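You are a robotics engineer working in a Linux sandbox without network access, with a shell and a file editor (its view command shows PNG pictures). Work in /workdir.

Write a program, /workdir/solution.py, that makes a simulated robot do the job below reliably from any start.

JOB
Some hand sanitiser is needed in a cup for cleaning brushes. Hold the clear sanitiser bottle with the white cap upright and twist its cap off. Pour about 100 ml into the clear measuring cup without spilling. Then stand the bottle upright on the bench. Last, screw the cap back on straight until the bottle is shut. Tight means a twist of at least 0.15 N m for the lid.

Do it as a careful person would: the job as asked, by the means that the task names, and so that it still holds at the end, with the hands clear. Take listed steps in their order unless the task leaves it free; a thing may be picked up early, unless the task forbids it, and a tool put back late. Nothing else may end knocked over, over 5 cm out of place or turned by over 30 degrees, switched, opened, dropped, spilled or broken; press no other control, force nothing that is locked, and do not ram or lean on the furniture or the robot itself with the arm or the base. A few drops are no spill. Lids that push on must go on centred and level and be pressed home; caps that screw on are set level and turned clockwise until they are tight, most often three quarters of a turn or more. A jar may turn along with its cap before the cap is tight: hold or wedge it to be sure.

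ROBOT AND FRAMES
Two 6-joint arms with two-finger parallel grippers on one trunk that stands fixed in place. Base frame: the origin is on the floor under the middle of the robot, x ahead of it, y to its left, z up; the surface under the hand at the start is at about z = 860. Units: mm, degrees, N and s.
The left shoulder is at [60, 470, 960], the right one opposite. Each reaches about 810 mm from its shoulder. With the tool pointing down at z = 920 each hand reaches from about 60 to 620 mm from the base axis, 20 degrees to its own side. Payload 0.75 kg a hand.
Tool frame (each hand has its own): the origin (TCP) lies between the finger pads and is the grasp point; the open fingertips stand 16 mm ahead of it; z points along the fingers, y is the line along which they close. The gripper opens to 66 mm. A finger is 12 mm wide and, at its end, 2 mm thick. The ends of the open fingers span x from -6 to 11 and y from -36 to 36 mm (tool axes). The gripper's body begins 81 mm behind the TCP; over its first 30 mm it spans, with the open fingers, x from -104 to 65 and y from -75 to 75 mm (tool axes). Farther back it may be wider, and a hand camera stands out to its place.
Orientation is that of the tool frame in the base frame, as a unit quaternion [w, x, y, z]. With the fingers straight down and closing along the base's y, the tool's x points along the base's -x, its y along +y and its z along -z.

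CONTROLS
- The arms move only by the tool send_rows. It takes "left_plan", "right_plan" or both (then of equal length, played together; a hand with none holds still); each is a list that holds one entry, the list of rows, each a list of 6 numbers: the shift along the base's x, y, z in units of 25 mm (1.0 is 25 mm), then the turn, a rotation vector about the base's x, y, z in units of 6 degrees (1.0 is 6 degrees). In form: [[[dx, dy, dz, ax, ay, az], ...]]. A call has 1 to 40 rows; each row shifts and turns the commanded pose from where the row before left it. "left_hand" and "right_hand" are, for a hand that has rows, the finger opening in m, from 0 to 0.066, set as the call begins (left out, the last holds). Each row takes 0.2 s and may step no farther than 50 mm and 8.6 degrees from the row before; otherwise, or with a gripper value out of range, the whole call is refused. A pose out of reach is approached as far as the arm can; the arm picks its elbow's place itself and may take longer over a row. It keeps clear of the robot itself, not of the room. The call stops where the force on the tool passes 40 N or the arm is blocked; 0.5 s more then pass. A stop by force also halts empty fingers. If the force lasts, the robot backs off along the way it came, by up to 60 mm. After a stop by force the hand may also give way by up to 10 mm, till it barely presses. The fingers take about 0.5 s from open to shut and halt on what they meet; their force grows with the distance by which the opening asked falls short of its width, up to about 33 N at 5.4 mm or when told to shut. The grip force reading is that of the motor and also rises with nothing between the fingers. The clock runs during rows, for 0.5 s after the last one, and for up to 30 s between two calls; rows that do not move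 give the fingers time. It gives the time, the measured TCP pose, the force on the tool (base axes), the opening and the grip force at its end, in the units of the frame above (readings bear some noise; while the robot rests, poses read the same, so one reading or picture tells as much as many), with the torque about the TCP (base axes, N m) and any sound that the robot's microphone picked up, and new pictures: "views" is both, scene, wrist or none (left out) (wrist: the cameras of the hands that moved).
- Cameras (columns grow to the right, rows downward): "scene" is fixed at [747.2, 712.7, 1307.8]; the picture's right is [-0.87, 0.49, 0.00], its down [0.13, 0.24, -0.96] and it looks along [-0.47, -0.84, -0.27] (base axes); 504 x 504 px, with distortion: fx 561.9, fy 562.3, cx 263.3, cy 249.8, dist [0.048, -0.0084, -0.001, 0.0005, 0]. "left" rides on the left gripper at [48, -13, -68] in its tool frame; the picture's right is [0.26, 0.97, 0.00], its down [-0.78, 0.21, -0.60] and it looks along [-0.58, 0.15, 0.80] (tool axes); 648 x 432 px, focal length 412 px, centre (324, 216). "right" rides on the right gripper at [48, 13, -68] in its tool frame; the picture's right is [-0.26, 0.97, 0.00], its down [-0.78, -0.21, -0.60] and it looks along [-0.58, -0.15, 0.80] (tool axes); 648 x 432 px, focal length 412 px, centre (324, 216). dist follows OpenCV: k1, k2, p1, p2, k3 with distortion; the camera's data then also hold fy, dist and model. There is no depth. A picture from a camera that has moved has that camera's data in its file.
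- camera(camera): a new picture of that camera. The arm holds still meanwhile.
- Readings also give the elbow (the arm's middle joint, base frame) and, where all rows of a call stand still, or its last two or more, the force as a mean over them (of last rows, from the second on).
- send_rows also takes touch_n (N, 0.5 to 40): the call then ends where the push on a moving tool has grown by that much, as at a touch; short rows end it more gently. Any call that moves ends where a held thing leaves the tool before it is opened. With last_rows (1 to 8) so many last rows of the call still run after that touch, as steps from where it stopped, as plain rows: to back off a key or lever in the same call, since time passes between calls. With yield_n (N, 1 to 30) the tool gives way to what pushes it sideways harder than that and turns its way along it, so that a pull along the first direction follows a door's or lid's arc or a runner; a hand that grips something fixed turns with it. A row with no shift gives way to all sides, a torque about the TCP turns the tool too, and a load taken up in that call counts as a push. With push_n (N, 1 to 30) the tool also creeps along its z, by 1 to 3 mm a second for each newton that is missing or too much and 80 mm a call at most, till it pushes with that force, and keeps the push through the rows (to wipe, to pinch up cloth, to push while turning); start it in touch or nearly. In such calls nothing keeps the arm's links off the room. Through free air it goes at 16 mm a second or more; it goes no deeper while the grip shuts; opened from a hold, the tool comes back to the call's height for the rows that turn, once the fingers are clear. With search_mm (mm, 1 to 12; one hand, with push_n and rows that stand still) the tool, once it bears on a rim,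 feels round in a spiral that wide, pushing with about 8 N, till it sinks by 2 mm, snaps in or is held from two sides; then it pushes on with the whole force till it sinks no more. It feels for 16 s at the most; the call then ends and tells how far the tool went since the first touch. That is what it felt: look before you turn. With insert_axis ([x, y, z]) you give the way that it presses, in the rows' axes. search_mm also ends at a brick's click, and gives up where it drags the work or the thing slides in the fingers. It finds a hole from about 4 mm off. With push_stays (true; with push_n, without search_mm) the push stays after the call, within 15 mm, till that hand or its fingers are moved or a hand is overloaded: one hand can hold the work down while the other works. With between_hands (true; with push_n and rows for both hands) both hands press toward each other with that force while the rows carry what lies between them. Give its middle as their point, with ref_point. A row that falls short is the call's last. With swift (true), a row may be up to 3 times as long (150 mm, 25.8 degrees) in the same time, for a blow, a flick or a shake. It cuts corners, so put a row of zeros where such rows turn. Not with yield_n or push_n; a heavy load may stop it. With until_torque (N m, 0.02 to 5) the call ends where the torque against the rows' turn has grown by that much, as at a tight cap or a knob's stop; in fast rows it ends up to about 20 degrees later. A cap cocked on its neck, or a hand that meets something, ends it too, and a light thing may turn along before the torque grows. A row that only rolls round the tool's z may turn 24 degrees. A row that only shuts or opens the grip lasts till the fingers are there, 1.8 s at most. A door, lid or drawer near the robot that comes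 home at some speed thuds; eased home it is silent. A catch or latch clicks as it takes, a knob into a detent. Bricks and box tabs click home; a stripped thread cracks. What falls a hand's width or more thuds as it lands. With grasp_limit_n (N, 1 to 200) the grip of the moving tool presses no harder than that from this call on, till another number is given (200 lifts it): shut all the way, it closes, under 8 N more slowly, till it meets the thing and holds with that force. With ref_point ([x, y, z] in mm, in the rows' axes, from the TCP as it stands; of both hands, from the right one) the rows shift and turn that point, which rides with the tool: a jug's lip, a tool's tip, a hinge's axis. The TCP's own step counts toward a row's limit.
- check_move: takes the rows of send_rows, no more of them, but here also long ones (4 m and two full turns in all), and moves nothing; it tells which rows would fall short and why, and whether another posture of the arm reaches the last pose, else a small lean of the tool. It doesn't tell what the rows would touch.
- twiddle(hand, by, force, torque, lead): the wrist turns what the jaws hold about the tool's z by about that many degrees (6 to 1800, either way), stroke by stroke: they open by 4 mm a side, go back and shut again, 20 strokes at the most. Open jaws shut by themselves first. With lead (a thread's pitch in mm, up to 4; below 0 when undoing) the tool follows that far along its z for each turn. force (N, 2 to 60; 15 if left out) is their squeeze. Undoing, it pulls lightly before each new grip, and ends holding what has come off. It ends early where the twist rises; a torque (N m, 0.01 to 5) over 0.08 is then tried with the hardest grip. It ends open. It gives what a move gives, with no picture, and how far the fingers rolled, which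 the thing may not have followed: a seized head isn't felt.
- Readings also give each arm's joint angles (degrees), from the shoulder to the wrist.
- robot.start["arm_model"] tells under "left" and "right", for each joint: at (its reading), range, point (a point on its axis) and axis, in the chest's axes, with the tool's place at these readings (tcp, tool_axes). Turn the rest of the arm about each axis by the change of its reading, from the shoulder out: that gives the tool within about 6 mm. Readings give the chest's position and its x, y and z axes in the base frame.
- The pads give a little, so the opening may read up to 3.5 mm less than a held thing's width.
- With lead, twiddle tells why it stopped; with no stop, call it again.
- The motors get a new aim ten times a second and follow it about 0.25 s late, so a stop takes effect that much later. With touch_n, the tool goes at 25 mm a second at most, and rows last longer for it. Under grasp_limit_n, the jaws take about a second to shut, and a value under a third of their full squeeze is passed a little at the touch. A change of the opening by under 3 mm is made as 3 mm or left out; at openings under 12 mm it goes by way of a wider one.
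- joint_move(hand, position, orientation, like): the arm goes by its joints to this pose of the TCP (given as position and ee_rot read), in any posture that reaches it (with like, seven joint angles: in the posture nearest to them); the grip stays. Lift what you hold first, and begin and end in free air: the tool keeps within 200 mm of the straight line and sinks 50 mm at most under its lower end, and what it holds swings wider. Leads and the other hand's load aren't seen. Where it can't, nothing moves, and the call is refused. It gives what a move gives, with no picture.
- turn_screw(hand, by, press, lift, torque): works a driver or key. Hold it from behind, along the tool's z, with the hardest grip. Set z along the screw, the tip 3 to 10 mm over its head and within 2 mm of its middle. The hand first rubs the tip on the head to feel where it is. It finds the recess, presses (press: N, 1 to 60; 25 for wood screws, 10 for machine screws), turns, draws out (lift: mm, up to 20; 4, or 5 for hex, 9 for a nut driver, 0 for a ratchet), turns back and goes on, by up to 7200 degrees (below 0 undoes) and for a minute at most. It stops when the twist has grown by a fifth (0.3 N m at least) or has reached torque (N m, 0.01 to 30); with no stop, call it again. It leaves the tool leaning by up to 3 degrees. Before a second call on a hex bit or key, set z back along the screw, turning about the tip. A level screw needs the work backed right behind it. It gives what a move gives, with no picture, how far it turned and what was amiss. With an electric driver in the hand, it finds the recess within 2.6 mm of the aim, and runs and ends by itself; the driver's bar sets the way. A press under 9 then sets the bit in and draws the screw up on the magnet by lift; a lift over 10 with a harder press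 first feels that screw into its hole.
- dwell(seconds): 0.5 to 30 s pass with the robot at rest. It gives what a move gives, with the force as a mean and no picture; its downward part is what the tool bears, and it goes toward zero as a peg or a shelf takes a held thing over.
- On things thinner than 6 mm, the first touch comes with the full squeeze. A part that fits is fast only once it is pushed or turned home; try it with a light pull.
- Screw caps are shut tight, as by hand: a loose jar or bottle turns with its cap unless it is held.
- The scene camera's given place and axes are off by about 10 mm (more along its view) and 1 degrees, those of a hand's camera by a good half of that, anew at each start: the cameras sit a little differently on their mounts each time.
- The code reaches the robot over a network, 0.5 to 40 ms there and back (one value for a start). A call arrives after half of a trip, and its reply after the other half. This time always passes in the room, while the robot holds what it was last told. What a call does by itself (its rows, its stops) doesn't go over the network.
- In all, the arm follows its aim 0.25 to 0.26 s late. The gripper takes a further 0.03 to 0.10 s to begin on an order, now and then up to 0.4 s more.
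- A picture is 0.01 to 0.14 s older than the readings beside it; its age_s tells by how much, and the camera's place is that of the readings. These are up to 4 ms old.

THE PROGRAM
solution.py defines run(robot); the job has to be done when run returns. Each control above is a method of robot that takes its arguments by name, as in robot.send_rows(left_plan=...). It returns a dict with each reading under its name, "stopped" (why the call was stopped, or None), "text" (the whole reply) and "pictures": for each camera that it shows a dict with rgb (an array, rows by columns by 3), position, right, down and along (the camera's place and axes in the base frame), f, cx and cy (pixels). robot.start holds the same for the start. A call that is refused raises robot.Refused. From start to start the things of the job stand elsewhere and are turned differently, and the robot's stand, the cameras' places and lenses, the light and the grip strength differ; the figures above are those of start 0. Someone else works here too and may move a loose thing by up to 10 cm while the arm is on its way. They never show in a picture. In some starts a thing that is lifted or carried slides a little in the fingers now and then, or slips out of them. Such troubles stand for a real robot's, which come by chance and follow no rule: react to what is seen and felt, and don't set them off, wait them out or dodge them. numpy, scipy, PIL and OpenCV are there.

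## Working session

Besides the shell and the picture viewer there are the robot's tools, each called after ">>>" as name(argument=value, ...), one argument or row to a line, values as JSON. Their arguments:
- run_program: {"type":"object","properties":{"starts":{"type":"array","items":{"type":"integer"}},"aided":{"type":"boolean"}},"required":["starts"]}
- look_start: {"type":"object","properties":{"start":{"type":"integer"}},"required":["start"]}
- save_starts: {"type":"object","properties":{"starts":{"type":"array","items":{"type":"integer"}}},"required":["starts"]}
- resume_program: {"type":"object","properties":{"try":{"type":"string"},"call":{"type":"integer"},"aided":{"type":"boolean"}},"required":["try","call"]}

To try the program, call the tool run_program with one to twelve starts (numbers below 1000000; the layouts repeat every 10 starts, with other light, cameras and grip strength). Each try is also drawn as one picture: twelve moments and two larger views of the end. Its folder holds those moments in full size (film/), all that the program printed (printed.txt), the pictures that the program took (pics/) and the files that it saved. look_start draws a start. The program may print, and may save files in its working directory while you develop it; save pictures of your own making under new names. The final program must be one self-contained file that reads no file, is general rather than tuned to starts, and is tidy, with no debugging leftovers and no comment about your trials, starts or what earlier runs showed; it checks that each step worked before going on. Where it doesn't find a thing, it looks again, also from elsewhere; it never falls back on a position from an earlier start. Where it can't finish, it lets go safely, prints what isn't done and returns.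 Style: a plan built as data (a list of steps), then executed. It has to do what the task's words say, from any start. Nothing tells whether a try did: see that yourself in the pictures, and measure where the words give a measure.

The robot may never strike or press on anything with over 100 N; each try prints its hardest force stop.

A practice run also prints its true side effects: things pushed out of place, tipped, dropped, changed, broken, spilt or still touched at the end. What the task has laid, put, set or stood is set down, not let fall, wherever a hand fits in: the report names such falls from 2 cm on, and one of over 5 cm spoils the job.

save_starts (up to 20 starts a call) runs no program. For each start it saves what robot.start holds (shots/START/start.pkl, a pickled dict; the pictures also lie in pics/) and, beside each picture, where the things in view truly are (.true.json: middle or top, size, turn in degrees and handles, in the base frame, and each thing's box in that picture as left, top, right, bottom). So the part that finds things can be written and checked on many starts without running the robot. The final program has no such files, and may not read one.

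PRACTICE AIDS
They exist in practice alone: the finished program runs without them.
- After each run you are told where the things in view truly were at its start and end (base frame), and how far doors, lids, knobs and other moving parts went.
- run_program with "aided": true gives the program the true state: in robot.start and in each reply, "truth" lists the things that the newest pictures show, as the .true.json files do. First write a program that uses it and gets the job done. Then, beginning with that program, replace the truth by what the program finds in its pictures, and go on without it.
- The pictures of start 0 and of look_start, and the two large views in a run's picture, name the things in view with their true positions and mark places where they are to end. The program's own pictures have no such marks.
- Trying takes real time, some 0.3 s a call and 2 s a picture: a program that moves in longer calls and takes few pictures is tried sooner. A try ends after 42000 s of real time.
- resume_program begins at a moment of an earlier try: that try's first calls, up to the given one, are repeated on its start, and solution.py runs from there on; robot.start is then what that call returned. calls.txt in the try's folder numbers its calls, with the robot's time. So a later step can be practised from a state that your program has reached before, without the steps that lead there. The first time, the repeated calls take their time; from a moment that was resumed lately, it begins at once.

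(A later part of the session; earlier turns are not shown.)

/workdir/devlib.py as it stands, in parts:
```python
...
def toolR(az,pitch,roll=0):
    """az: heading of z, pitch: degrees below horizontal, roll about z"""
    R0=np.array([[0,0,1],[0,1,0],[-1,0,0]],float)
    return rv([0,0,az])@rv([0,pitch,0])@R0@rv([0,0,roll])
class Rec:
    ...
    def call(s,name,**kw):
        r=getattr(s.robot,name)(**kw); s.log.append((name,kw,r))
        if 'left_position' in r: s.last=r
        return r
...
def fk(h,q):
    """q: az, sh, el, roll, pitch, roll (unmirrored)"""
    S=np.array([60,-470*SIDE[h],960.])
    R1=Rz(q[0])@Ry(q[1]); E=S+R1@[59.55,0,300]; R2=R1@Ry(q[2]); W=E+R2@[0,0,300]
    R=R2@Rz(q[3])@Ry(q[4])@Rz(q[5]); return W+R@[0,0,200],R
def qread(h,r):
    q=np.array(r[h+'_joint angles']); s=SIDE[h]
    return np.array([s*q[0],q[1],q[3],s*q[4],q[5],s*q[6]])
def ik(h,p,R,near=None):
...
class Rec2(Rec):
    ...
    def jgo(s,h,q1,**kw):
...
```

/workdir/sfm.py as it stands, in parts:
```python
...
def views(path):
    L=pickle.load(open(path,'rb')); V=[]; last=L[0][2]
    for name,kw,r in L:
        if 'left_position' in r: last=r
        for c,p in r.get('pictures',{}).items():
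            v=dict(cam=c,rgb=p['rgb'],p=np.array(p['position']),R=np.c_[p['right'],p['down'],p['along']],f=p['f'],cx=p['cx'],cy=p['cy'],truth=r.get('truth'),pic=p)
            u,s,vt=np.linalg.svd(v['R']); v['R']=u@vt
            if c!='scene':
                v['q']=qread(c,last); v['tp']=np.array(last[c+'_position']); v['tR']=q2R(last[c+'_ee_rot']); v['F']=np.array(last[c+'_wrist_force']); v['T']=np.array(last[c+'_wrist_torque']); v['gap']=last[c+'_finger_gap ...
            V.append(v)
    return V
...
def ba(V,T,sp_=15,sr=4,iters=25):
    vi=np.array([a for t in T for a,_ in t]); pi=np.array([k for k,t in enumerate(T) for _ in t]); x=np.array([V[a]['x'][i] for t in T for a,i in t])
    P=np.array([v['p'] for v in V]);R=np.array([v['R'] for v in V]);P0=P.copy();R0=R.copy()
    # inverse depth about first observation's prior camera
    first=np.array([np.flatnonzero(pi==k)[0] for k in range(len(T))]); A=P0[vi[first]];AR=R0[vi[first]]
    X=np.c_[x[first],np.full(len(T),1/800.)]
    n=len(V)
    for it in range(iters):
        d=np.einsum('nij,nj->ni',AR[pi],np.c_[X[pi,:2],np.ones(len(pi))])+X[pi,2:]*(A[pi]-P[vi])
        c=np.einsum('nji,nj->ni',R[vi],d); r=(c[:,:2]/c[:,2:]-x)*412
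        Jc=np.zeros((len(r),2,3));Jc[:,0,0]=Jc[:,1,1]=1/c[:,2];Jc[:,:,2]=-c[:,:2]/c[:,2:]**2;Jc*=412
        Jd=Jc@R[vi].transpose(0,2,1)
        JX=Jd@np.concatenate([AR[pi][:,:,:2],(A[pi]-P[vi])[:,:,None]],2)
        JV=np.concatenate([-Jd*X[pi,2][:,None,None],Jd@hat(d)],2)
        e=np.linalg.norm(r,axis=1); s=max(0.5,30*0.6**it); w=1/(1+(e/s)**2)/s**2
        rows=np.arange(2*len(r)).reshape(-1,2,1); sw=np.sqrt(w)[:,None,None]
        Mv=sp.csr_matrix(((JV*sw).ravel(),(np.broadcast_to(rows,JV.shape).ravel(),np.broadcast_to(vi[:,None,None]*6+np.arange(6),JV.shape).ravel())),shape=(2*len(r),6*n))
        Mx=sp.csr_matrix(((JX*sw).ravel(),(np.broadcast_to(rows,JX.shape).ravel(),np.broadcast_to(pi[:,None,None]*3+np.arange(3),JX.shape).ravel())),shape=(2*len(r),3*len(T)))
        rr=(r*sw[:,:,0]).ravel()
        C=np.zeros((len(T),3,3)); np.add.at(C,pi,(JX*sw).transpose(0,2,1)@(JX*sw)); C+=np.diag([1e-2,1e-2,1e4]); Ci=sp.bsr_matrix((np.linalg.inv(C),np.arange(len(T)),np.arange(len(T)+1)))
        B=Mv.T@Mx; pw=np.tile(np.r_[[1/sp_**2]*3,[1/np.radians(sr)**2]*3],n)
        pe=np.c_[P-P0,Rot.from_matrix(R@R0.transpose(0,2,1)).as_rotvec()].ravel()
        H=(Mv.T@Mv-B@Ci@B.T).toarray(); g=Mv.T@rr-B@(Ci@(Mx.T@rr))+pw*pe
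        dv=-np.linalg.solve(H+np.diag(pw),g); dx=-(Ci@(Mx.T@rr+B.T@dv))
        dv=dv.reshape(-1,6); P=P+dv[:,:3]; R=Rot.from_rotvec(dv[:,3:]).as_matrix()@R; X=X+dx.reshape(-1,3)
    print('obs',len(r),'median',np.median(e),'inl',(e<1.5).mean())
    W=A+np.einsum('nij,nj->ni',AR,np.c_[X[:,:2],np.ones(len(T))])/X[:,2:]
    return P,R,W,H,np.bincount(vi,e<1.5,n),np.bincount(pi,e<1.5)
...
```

```bash
cd /workdir
mkdir -p src; cat > src/a_geometry.py <<'EOF'
# ---------------------------------------------------------------- geometry

UP = np.array([0.0, 0.0, 1.0])


def turn(vector):
    """Rotation matrix of a rotation vector given in degrees."""
    return cv2.Rodrigues(np.radians(np.asarray(vector, float)))[0]


def turn_of(matrix):
    """Rotation vector, in degrees, of a rotation matrix."""
    return np.degrees(Rotation.from_matrix(matrix).as_rotvec())


def about_y(angle):
    c, s = math.cos(math.radians(angle)), math.sin(math.radians(angle))
    return np.array([[c, 0, s], [0, 1, 0], [-s, 0, c]])


def about_z(angle):
    c, s = math.cos(math.radians(angle)), math.sin(math.radians(angle))
    return np.array([[c, -s, 0], [s, c, 0], [0, 0, 1]])


def unit(v):
    return v / np.linalg.norm(v, axis=-1, keepdims=True)


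def heading_of(v):
    return math.degrees(math.atan2(v[1], v[0]))


def toward(heading):
    return about_z(heading)[:, 0]


def angle_between(a, b):
    return math.degrees(math.acos(np.clip(unit(a) @ unit(b), -1, 1)))


def align(a, b):
    """The least rotation that takes direction a to direction b."""
    axis = np.cross(a, b)
    return turn(axis / (np.linalg.norm(axis) + 1e-12) * angle_between(a, b))


def cross_matrices(v):
    m = np.zeros(v.shape[:-1] + (3, 3))
    m[..., 0, 1], m[..., 0, 2], m[..., 1, 2] = -v[..., 2], v[..., 1], -v[..., 0]
    return m - np.swapaxes(m, -1, -2)


class Pose:
    """A place p and axes R."""

    def __init__(self, p, R=None):
        self.p = np.array(p, float)
        self.R = np.eye(3) if R is None else R

    def __mul__(self, other):
        return Pose(self.p + self.R @ other.p, self.R @ other.R)

    def inverse(self):
        return Pose(-self.R.T @ self.p, self.R.T)

    def to_world(self, points):
        return np.asarray(points) @ self.R.T + self.p

    def to_local(self, points):
        return (np.asarray(points) - self.p) @ self.R

    def shifted(self, by):
        return Pose(self.p + by, self.R)

    def turned(self, rotation, about):
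        return Pose(about + rotation @ (self.p - about), rotation @ self.R)

    def step_to(self, other):
        """Shift (mm) and turn (degrees) that lead to the other pose."""
        return np.r_[other.p - self.p, turn_of(other.R @ self.R.T)]

    def stepped(self, step):
        return Pose(self.p + step[:3], turn(step[3:]) @ self.R)


def tool_axes(heading, pitch, roll=0.0):
    """Axes of a tool that points along a heading, pitched down from level and rolled."""
    return about_z(heading) @ about_y(90 + pitch) @ about_z(roll)


# ---------------------------------------------------------------- kinematics

SIDE = {"left": -1, "right": 1}
OTHER = {"left": "right", "right": "left"}
SHOULDER = {"left": np.array([60.0, 470.0, 960.0]), "right": np.array([60.0, -470.0, 960.0])}
UPPER_ARM = np.array([59.55, 0.0, 300.0])
FOREARM = 300.0
WRIST_TO_TCP = 200.0
JOINT_LOW = np.array([-175, -104, 2, -175, -105, -175])
JOINT_HIGH = np.array([175, 70, 178, 175, 126, 175])


def chain(hand, q):
    """A point on each joint's axis, the axes, and the tool's pose at joint angles q."""
    shoulder = SHOULDER[hand]
    upper = about_z(q[0]) @ about_y(q[1])
    elbow = shoulder + upper @ UPPER_ARM
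    fore = upper @ about_y(q[2]) @ about_z(q[3])
    wrist = elbow + fore[:, 2] * FOREARM
    R = fore @ about_y(q[4]) @ about_z(q[5])
    points = np.array([shoulder, shoulder, elbow, wrist, wrist, wrist])
    axes = np.array([UP, upper[:, 1], upper[:, 1], fore[:, 2], fore[:, 1], R[:, 2]])
    return points, axes, Pose(wrist + R[:, 2] * WRIST_TO_TCP, R)


def forward(hand, q):
    return chain(hand, q)[2]


def joints_for(hand, pose, near=None):
    """Elbow-up joint angles for a tool pose, or None where it is out of reach."""
    d = pose.p - pose.R[:, 2] * WRIST_TO_TCP - SHOULDER[hand]
    upper = np.linalg.norm(UPPER_ARM)
    crook = math.degrees(math.atan2(UPPER_ARM[0], UPPER_ARM[2]))
    cosine = (d @ d - upper ** 2 - FOREARM ** 2) / (2 * upper * FOREARM)
    if abs(cosine) > 1:
        return None
    bend = math.acos(cosine)
    lean = math.atan2(math.hypot(d[0], d[1]), d[2])
    lean -= math.atan2(FOREARM * math.sin(bend), upper + FOREARM * cosine)
    arm = [heading_of(d), math.degrees(lean) - crook, math.degrees(bend) + crook]
    M = (about_z(arm[0]) @ about_y(arm[1] + arm[2])).T @ pose.R
    wrist = np.degrees([math.atan2(M[1, 2], M[0, 2]), math.acos(np.clip(M[2, 2], -1, 1)),
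                        math.atan2(M[2, 1], -M[2, 0])])
    flipped = (wrist * [1, -1, 1] + [360, 180, 360]) % 360 - 180
    forearm_roll = 0.0 if near is None else near[3]
    return np.r_[arm, min((wrist, flipped), key=lambda w: abs(w[0] - forearm_roll))]


def joint_room(q):
    """Degrees left to the nearest joint limit."""
    return -np.inf if q is None else min((q - JOINT_LOW).min(), (JOINT_HIGH - q).min())
EOF
cat > src/b_calib.py <<'EOF'
# ---------------------------------------------------------------- pictures and self-calibration

# What the fingers can cover in the right hand's picture; the left one is its mirror image.
FINGER_OUTLINES = {
    "open": ([(-5, 255), (185, 150), (250, 215), (210, 440), (-5, 440)],
             [(420, 85), (653, 110), (653, 440), (550, 440), (420, 185)]),
    "shut": ([(-5, 290), (215, 110), (480, 85), (653, 130), (653, 440), (-5, 440)],),
}


class View:
    """One picture. read is the camera's pose as reported, pose the calibrated one."""

    def __init__(self, camera, picture, joints=None, gap=None):
        self.camera, self.joints = camera, joints
        self.rgb = np.ascontiguousarray(picture["rgb"])
        self.height, self.width = self.rgb.shape[:2]
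        self.f = picture["f"]
        self.centre = np.array([picture["cx"], picture["cy"]], float) - 0.5
        if picture.get("dist") is not None:
            K = np.array([[self.f, 0, self.centre[0]], [0, picture.get("fy", self.f), self.centre[1]], [0, 0, 1]])
            square = K.copy()
            square[1, 1] = self.f
            self.rgb = cv2.undistort(self.rgb, K, np.asarray(picture["dist"], float), None, square)
        u, _, vt = np.linalg.svd(np.c_[picture["right"], picture["down"], picture["along"]])
        self.read = self.pose = Pose(picture["position"], u @ vt)
        self.stray = np.zeros(6)
        self.free = self._free_pixels(gap)
        self._find_features()

    def _free_pixels(self, gap):
        free = np.full((self.height, self.width), 255, np.uint8)
        if self.camera != "scene":
            for outline in FINGER_OUTLINES["open"] + (FINGER_OUTLINES["shut"] if gap < 62 else ()):
                points = np.array(outline)
                if self.camera == "left":
                    points[:, 0] = self.width - points[:, 0]
                cv2.fillPoly(free, [points.astype(np.int32)], 0)
        return free

    def _find_features(self):
        grey = (0.6 * self.rgb.min(2) + 0.4 * self.rgb.mean(2)).astype(np.uint8)
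        sift = cv2.SIFT_create(nfeatures=1000, contrastThreshold=0.015, enable_precise_upscale=True)
        keys, looks = sift.detectAndCompute(grey, self.free)
        looks = np.zeros((0, 128), np.float32) if looks is None else looks
        self.looks = np.sqrt(looks / (looks.sum(1, keepdims=True) + 1e-6))
        self.spots = (np.array([k.pt for k in keys]).reshape(-1, 2) - self.centre) / self.f

    def project(self, points):
        c = self.pose.to_local(points)
        return c[..., :2] / np.maximum(c[..., 2:], 1e-3) * self.f + self.centre

    def rays(self, pixels):
        x = (np.asarray(pixels, float) - self.centre) / self.f
        return unit(np.concatenate([x, np.ones(x.shape[:-1] + (1,))], -1) @ self.pose.R.T)


def matches(a, b):
    """Index pairs of the features that two views share."""
    if a.pose.R[:, 2] @ b.pose.R[:, 2] < 0.45 or min(len(a.spots), len(b.spots)) < 10:
        return []
    alike = a.looks @ b.looks.T
    i, j = np.arange(len(alike)), alike.argmax(1)
    best, mutual = alike[i, j], alike.argmax(0)[j] == i
    alike[i, j] = -1
    keep = mutual & (1 - best < 0.64 * (1 - alike.max(1)))
    i, j = i[keep], j[keep]
    rays_a, rays_b = a.rays(a.spots[i] * a.f + a.centre), b.rays(b.spots[j] * b.f + b.centre)
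    keep = np.abs(np.cross(rays_a, rays_b) @ unit(b.pose.p - a.pose.p + 1e-6)) < 0.15
    i, j = i[keep], j[keep]
    if len(i) < 10:
        return []
    _, inliers = cv2.findEssentialMat(a.spots[i], b.spots[j], np.eye(3), cv2.RANSAC, 0.999, 1.2 / a.f)
    if inliers is None or inliers.sum() < 9 or inliers.mean() < 0.5:
        return []
    keep = inliers.ravel() > 0
    return list(zip(i[keep], j[keep]))


class Calibration:
    """Finds, by bundle adjustment, each joint's zero error and how each camera really sits."""

    SLOTS = {"left": slice(0, 12), "right": slice(12, 24), "scene": slice(24, 30)}
    SPREAD = np.array(2 * [0.7, 0.7, 1, 2, 2, 2, 4, 4, 4, 0.35, 0.35, 0.35] + [8, 8, 12, 0.8, 0.8, 0.8])
    STRAY_SPREAD = np.array([0.5, 0.5, 0.5, 0.08, 0.08, 0.08])

    def __init__(self):
        self.errors = np.zeros(30)
        self.doubt = self.SPREAD.copy()
        self.views, self.links = [], []
        self.points = np.zeros((0, 3))

    def joint_errors(self, hand):
        return self.errors[self.SLOTS[hand]][:6]

    def true_pose(self, hand, joints, read):
        """Where something that rides on the hand is, given where it is read to be."""
        return forward(hand, joints + self.joint_errors(hand)) * forward(hand, joints).inverse() * read

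    def place(self, view):
        """Set the view's pose from the errors; return its derivative by them (mm and radians)."""
        mount = self.errors[self.SLOTS[view.camera]][-6:]
        pose = view.read
        if view.camera != "scene":
            pose = self.true_pose(view.camera, view.joints, pose)
        view.pose = (pose * Pose(mount[:3], turn(mount[3:]))).stepped(view.stray)
        slope = np.zeros((6, 6))
        slope[:3, :3], slope[3:, 3:] = pose.R, np.radians(pose.R)
        if view.camera != "scene":
            points, axes, _ = chain(view.camera, view.joints + self.joint_errors(view.camera))
            slope = np.c_[np.radians(np.c_[np.cross(axes, pose.p - points), axes].T), slope]
        return slope

    def add(self, view):
        self.place(view)
        n = len(self.views)
        for k, other in enumerate(self.views):
            self.links += [((n, i), (k, j)) for i, j in matches(view, other)]
        self.views.append(view)

    def _tracks(self):
        root = {}

        def find(x):
            while root.setdefault(x, x) != x:
                root[x] = x = root[root[x]]
            return x

        for a, b in self.links:
            root[find(a)] = find(b)
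        groups = {}
        for x in list(root):
            groups.setdefault(find(x), []).append(x)
        return [g for g in groups.values() if len({k for k, _ in g}) == len(g)]

    def solve(self, rounds=18):
        """Robust Gauss-Newton on the errors, a small stray pose per view, and the points."""
        views, tracks = self.views, self._tracks()
        if len(tracks) < 20:
            return 0
        seen_in = np.array([k for track in tracks for k, _ in track])
        which = np.repeat(np.arange(len(tracks)), [len(track) for track in tracks])
        spots = np.array([views[k].spots[i] for track in tracks for k, i in track])
        focal = np.array([v.f for v in views])[seen_in, None]
        first = np.flatnonzero(np.r_[True, np.diff(which) > 0])
        home_p = np.array([v.pose.p for v in views])[seen_in[first]]
        home_R = np.array([v.pose.R for v in views])[seen_in[first]]
        X = np.c_[spots[first], np.full(len(tracks), 1 / 800)]  # direction and inverse depth from home
        n, size = len(views), 30 + 6 * len(views)
        prior = np.r_[self.SPREAD, np.tile(self.STRAY_SPREAD, n)] ** -2.0
        rows = np.arange(2 * len(spots)).reshape(-1, 2, 1)

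        def spread_out(blocks, index, count):
            width = blocks.shape[2]
            r, c = np.broadcast_arrays(rows, index[:, None, None] * width + np.arange(width))
            return sparse.csr_matrix((blocks.ravel(), (r.ravel(), c.ravel())), (rows.size, count * width))

        for k in range(rounds):
            slopes = np.zeros((6 * n, size))
            for i, v in enumerate(views):
                slopes[6 * i:6 * i + 6, self.SLOTS[v.camera]] = self.place(v)
            slopes[:, 30:] = np.diag(np.tile([1, 1, 1] + 3 * [math.radians(1)], n))
            P = np.array([v.pose.p for v in views])[seen_in]
            R = np.array([v.pose.R for v in views])[seen_in]
            basis = np.concatenate([home_R[which][:, :, :2], (home_p[which] - P)[:, :, None]], 2)
            d = np.einsum("nij,nj->ni", basis, X[which]) + home_R[which][:, :, 2]
            c = np.einsum("nji,nj->ni", R, d)
            c[:, 2] = np.maximum(c[:, 2], 0.02)
            miss = (c[:, :2] / c[:, 2:] - spots) * focal
            distance = np.linalg.norm(miss, axis=1)
            scale = max(0.5, 40 * 0.65 ** k)
            weight = (scale ** 2 + distance ** 2) ** -0.5
            lens = np.zeros((len(c), 2, 3))
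            lens[:, 0, 0] = lens[:, 1, 1] = 1
            lens[:, :, 2] = -c[:, :2] / c[:, 2:]
            by_d = lens * (focal[:, 0] * weight / c[:, 2])[:, None, None] @ R.transpose(0, 2, 1)
            by_point = by_d @ basis
            by_view = np.concatenate([-by_d * X[which, 2, None, None], by_d @ cross_matrices(d)], 2)
            A, B = spread_out(by_view, seen_in, n), spread_out(by_point, which, len(X))
            residual = (miss * weight[:, None]).ravel()
            own = np.add.reduceat(by_point.transpose(0, 2, 1) @ by_point, first) + np.diag([1e-2, 1e-2, 1e4])
            own = np.linalg.inv(own)
            own_inverse = sparse.bsr_matrix((own, np.arange(len(X)), np.arange(len(X) + 1)))
            shared = A.T @ B
            H = slopes.T @ (A.T @ A - shared @ own_inverse @ shared.T).toarray() @ slopes + np.diag(prior)
            g = slopes.T @ (A.T @ residual - shared @ (own_inverse @ (B.T @ residual)))
            step = -np.linalg.solve(H, g + prior * np.r_[self.errors, np.ravel([v.stray for v in views])])
            if k < 2:
                step *= 0
            X -= (own_inverse @ (B.T @ residual + shared.T @ (slopes @ step))).reshape(-1, 3)
            X[:, 2] = np.clip(X[:, 2], 1e-5, 1 / 60)
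            self.errors += step[:30]
            for v, change in zip(views, step[30:].reshape(-1, 6)):
                v.stray = v.stray + change
        for v in views:
            self.place(v)
        self.doubt = np.sqrt(np.diag(np.linalg.inv(H))[:30])
        good = distance < 1.2
        sure = (np.bincount(which, good) >= 3) & (np.sqrt(own[:, 2, 2]) / X[:, 2] ** 2 < 6)
        points = home_p + np.einsum("nij,nj->ni", home_R, np.c_[X[:, :2], np.ones(len(X))]) / X[:, 2:]
        self.points = points[sure]
        return int(good.sum())
EOF
cat > src/0_head.py <<'EOF'
"""Uncap a sanitiser bottle, pour 100 ml into the clear measuring cup, stand it down and cap it.

Lengths are in mm and angles in degrees, in the robot's base frame.
"""
import math

import cv2
import numpy as np
from scipy import ndimage, optimize, sparse
from scipy.spatial.transform import Rotation
EOF
cat > build.py <<'EOF'
import glob
src='\n\n'.join(open(f).read() for f in sorted(glob.glob('/workdir/src/*.py')))
open('/workdir/main.py','w').write(src)
EOF
python3 build.py
cat > t_cal.py <<'EOF'
import pickle,sys,time,numpy as np
from main import *
import devlib
np.set_printoptions(precision=2,suppress=True,linewidth=200)
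def load(run,scene=False):
    L=pickle.load(open(f'runs/{run}/log.pkl','rb')); V=[]; last=L[0][2]
    for name,kw,r in L:
        if 'left_position' in r: last=r
        for c,p in r.get('pictures',{}).items():
            if c=='scene':
                if scene: V.append(View(c,p))
            else: V.append(View(c,p,devlib.qread(c,last),last[c+'_finger_gap']))
    return V
if __name__=='__main__':
  for run in sys.argv[1:]:
    V=load(run)
    rng=np.random.default_rng(0)
    for sel in [range(len(V))]+[[0,1]+list(range(2+k,74,6)) for k in range(3)]+[[0,1]+list(range(2+k,26,4))+list(range(38+k,62,4)) for k in range(3)]:
        C=Calibration(); t=time.time()
        for k in sel: V[k].stray=np.zeros(6); C.add(V[k])
        t1=time.time(); n=C.solve()
        z=C.points[:,2]; z=z[np.abs(z-860)<8]
        print(len(C.views),n,'t %.1f %.1f'%(t1-t,time.time()-t1),'bench',np.median(z).round(2),len(z))
        print('  ',C.errors[:12],C.errors[12:24])
        if len(C.views)>50 or sel[2]==2: print('   doubt',C.doubt[:12]); 
        if len(C.views)>50: print('   stray',np.std([v.stray for v in C.views],0))
EOF
python3 t_cal.py 003_start0 003_start4
```

```text
74 17309 t 6.1 1.2 bench 860.35 420
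   [ 0.29  0.33 -0.12  0.62  1.63 -2.82 -4.05  1.64 -5.52  0.14  0.33  0.23] [ 0.04 -0.15  0.08  0.84 -0.65  1.91 -1.16 -3.67 -2.58  0.05  0.35  0.33]
   doubt [0.03 0.07 0.08 0.03 0.04 0.34 0.33 0.21 0.26 0.02 0.21 0.28]
   stray [0.22 0.25 0.47 0.16 0.13 0.03]
14 1358 t 0.1 0.1 bench 864.13 43
   [ 0.37  0.04  0.05  0.73  1.51 -2.72 -2.57  0.12 -5.64  0.01  0.37  0.19] [ 0.09 -0.75  0.36  0.65 -0.64  1.6  -1.82 -6.34  0.02  0.    0.46  0.42]
   doubt [0.17 0.41 0.5  0.18 0.19 0.37 1.2  1.66 1.07 0.13 0.23 0.29]
14 2049 t 0.2 0.1 bench 860.25 65
   [ 0.35  0.08  0.12  0.6   1.66 -2.78 -3.2   2.09 -3.46  0.2   0.33  0.17] [ 0.18 -0.16  0.13  0.84 -0.7   1.92 -0.86 -4.03 -2.06  0.04  0.31  0.32]
14 1657 t 0.2 0.1 bench 859.52 75
   [ 0.16 -0.08  0.45  0.57  1.42 -2.89 -3.94  1.2  -4.12  0.18  0.42  0.24] [ 0.14 -0.37  0.32  0.85 -0.61  1.98 -0.97 -5.34 -0.87  0.04  0.32  0.32]
14 1365 t 0.3 0.1 bench 860.41 111
   [ 0.16 -0.02  0.27  0.66  1.39 -2.77 -3.2  -0.52 -3.12  0.03  0.38  0.2 ] [-0.01 -0.02 -0.28  0.89 -0.36  1.85 -1.44 -4.34 -2.32  0.05  0.33  0.33]
   doubt [0.17 0.3  0.4  0.18 0.28 0.37 0.71 1.08 1.16 0.09 0.21 0.28]
14 1333 t 0.3 0.1 bench 860.91 128
   [ 0.22 -0.14  0.26  0.67  1.6  -2.86 -3.67  1.21 -3.8   0.17  0.41  0.23] [ 0.14 -0.18 -0.    0.88 -0.55  2.02 -0.75 -3.86 -2.36  0.06  0.3   0.3 ]
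14 1359 t 0.3 0.1 bench 859.22 91
   [ 0.23  0.08  0.19  0.6   1.44 -2.81 -3.56  0.9  -4.11  0.17  0.41  0.23] [-0.1  -0.32  0.29  0.97 -0.63  1.84 -0.28 -4.86 -2.12 -0.04  0.29  0.29]
74 14366 t 4.8 1.0 bench 857.66 410
   [-0.31  0.47  0.08  1.74  0.08  0.02  2.5  -1.86 13.23 -0.07 -0.1  -0.1 ] [-0.8   0.17  0.03  3.02 -0.68 -0.73 -0.98  1.26 -3.51  0.3  -0.38 -0.3 ]
   doubt [0.03 0.07 0.08 0.03 0.04 0.34 0.34 0.2  0.26 0.02 0.21 0.28]
   stray [0.2  0.17 0.22 0.04 0.03 0.03]
14 1098 t 0.2 0.1 bench 856.68 31
   [-0.29  0.59  0.12  1.96 -0.09 -0.17  2.84 -1.67 11.11 -0.18 -0.05 -0.07] [-0.71  0.15 -0.02  2.92 -0.74 -0.76 -1.08  0.25 -3.16  0.28 -0.36 -0.29]
   doubt [0.15 0.3  0.39 0.16 0.19 0.38 1.11 1.93 1.15 0.11 0.22 0.28]
14 1514 t 0.1 0.1 bench 859.87 44
   [-0.03  0.3  -0.07  1.68  0.32  0.09  0.38 -3.18 12.9  -0.02 -0.2  -0.15] [-0.41 -0.18  0.28  2.86 -0.76 -0.79 -0.53  1.15 -2.89  0.33 -0.38 -0.31]
14 1282 t 0.2 0.1 bench 855.86 41
   [-0.36  0.7  -0.04  1.69  0.07 -0.05  1.06 -2.57 11.81 -0.15 -0.01 -0.02] [-0.94  0.23  0.01  2.97 -0.52 -0.75 -1.18  0.99 -1.84  0.38 -0.32 -0.26]
14 987 t 0.3 0.1 bench 860.53 104
   [-0.25  0.38  0.19  1.83  0.01 -0.05  1.65  0.17 10.47 -0.04 -0.07 -0.06] [-0.67  0.22 -0.54  2.96 -0.32 -0.78 -1.48  1.39 -3.2   0.32 -0.34 -0.27]
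   doubt [0.16 0.29 0.38 0.19 0.3  0.39 1.   1.22 1.49 0.11 0.22 0.28]
14 994 t 0.2 0.1 bench 861.98 79
   [-0.05  0.43 -0.24  1.49  0.36  0.11  1.74 -0.93 11.38  0.02 -0.09 -0.07] [-0.57 -0.08 -0.23  2.89 -0.39 -0.74 -1.02  0.84 -3.78  0.27 -0.4  -0.32]
14 996 t 0.1 0.1 bench 856.84 83
   [-0.17  0.73 -0.05  1.69  0.13  0.06  2.04 -1.04 11.57 -0.12 -0.1  -0.09] [-0.78  0.19  0.03  3.09 -0.72 -0.63  0.9   1.44 -2.47  0.3  -0.46 -0.38]
```

```bash
cd /workdir
cat > solution.py <<'EOF'
import sys,time; sys.path.insert(0,'/workdir')
from devlib import *
def run(robot):
    np.set_printoptions(precision=2,suppress=True,linewidth=200)
    r=Rec2(robot); t0=time.time(); print('begin',time.ctime())
    P={'right':([400,-120,1020],toolR(46,0)),'left':([330,90,1130],toolR(-55,90))}
    for h in SIDE: r.jgo(h,ik(h,[300,-470*SIDE[h],1160],toolR(0,90)))
    Q={h:ik(h,*P[h]) for h in SIDE}
    r.jgo('right',ik('right',[400,-120,1160],toolR(46,40)))
    for h in SIDE: r.jgo(h,Q[h])
    def show(tag):
        print(tag,'%.1f'%r.last['t'],*[ik(h,*r.pose(h),near=Q[h])-Q[h] for h in SIDE])
    def step(d):
        kw={}
        for h in SIDE:
            p,R=r.cmd[h]; p1,R1=fk(h,Q[h]+d); kw[h+'_plan']=[r.rows(p1-p,R1@R.T,45,8)]; r.cmd[h]=(p1,R1)
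        n=max(len(v[0]) for v in kw.values())
        for v in kw.values(): v[0]=v[0]+[[0]*6]*(n-len(v[0]))
        r.call('send_rows',**kw); show('cmd %s'%d[0])
    show('a')
    for d in (3,3,3,0,0,0,0.3,0.6,0.9,1.2,1.5,1.8,2.1,2.4,2.7,3,3,2.7,2.4,2.1,1.8,1.5,1.2,0.9,0.6,0.3,0,0,-3,-3,-3,0,0,0): step(np.ones(6)*d)
    t1=time.time(); print('moves real',t1-t0,'sim',r.last['t'],'calls',len(r.log))
    for c in ('left','right','scene'):
        r.call('camera',camera=c); print(c,time.time()-t1); t1=time.time()
    r.call('dwell',seconds=10); print('dwell',time.time()-t1); show('end')
    print('end',time.ctime())
EOF
```

```text
(no output)
```

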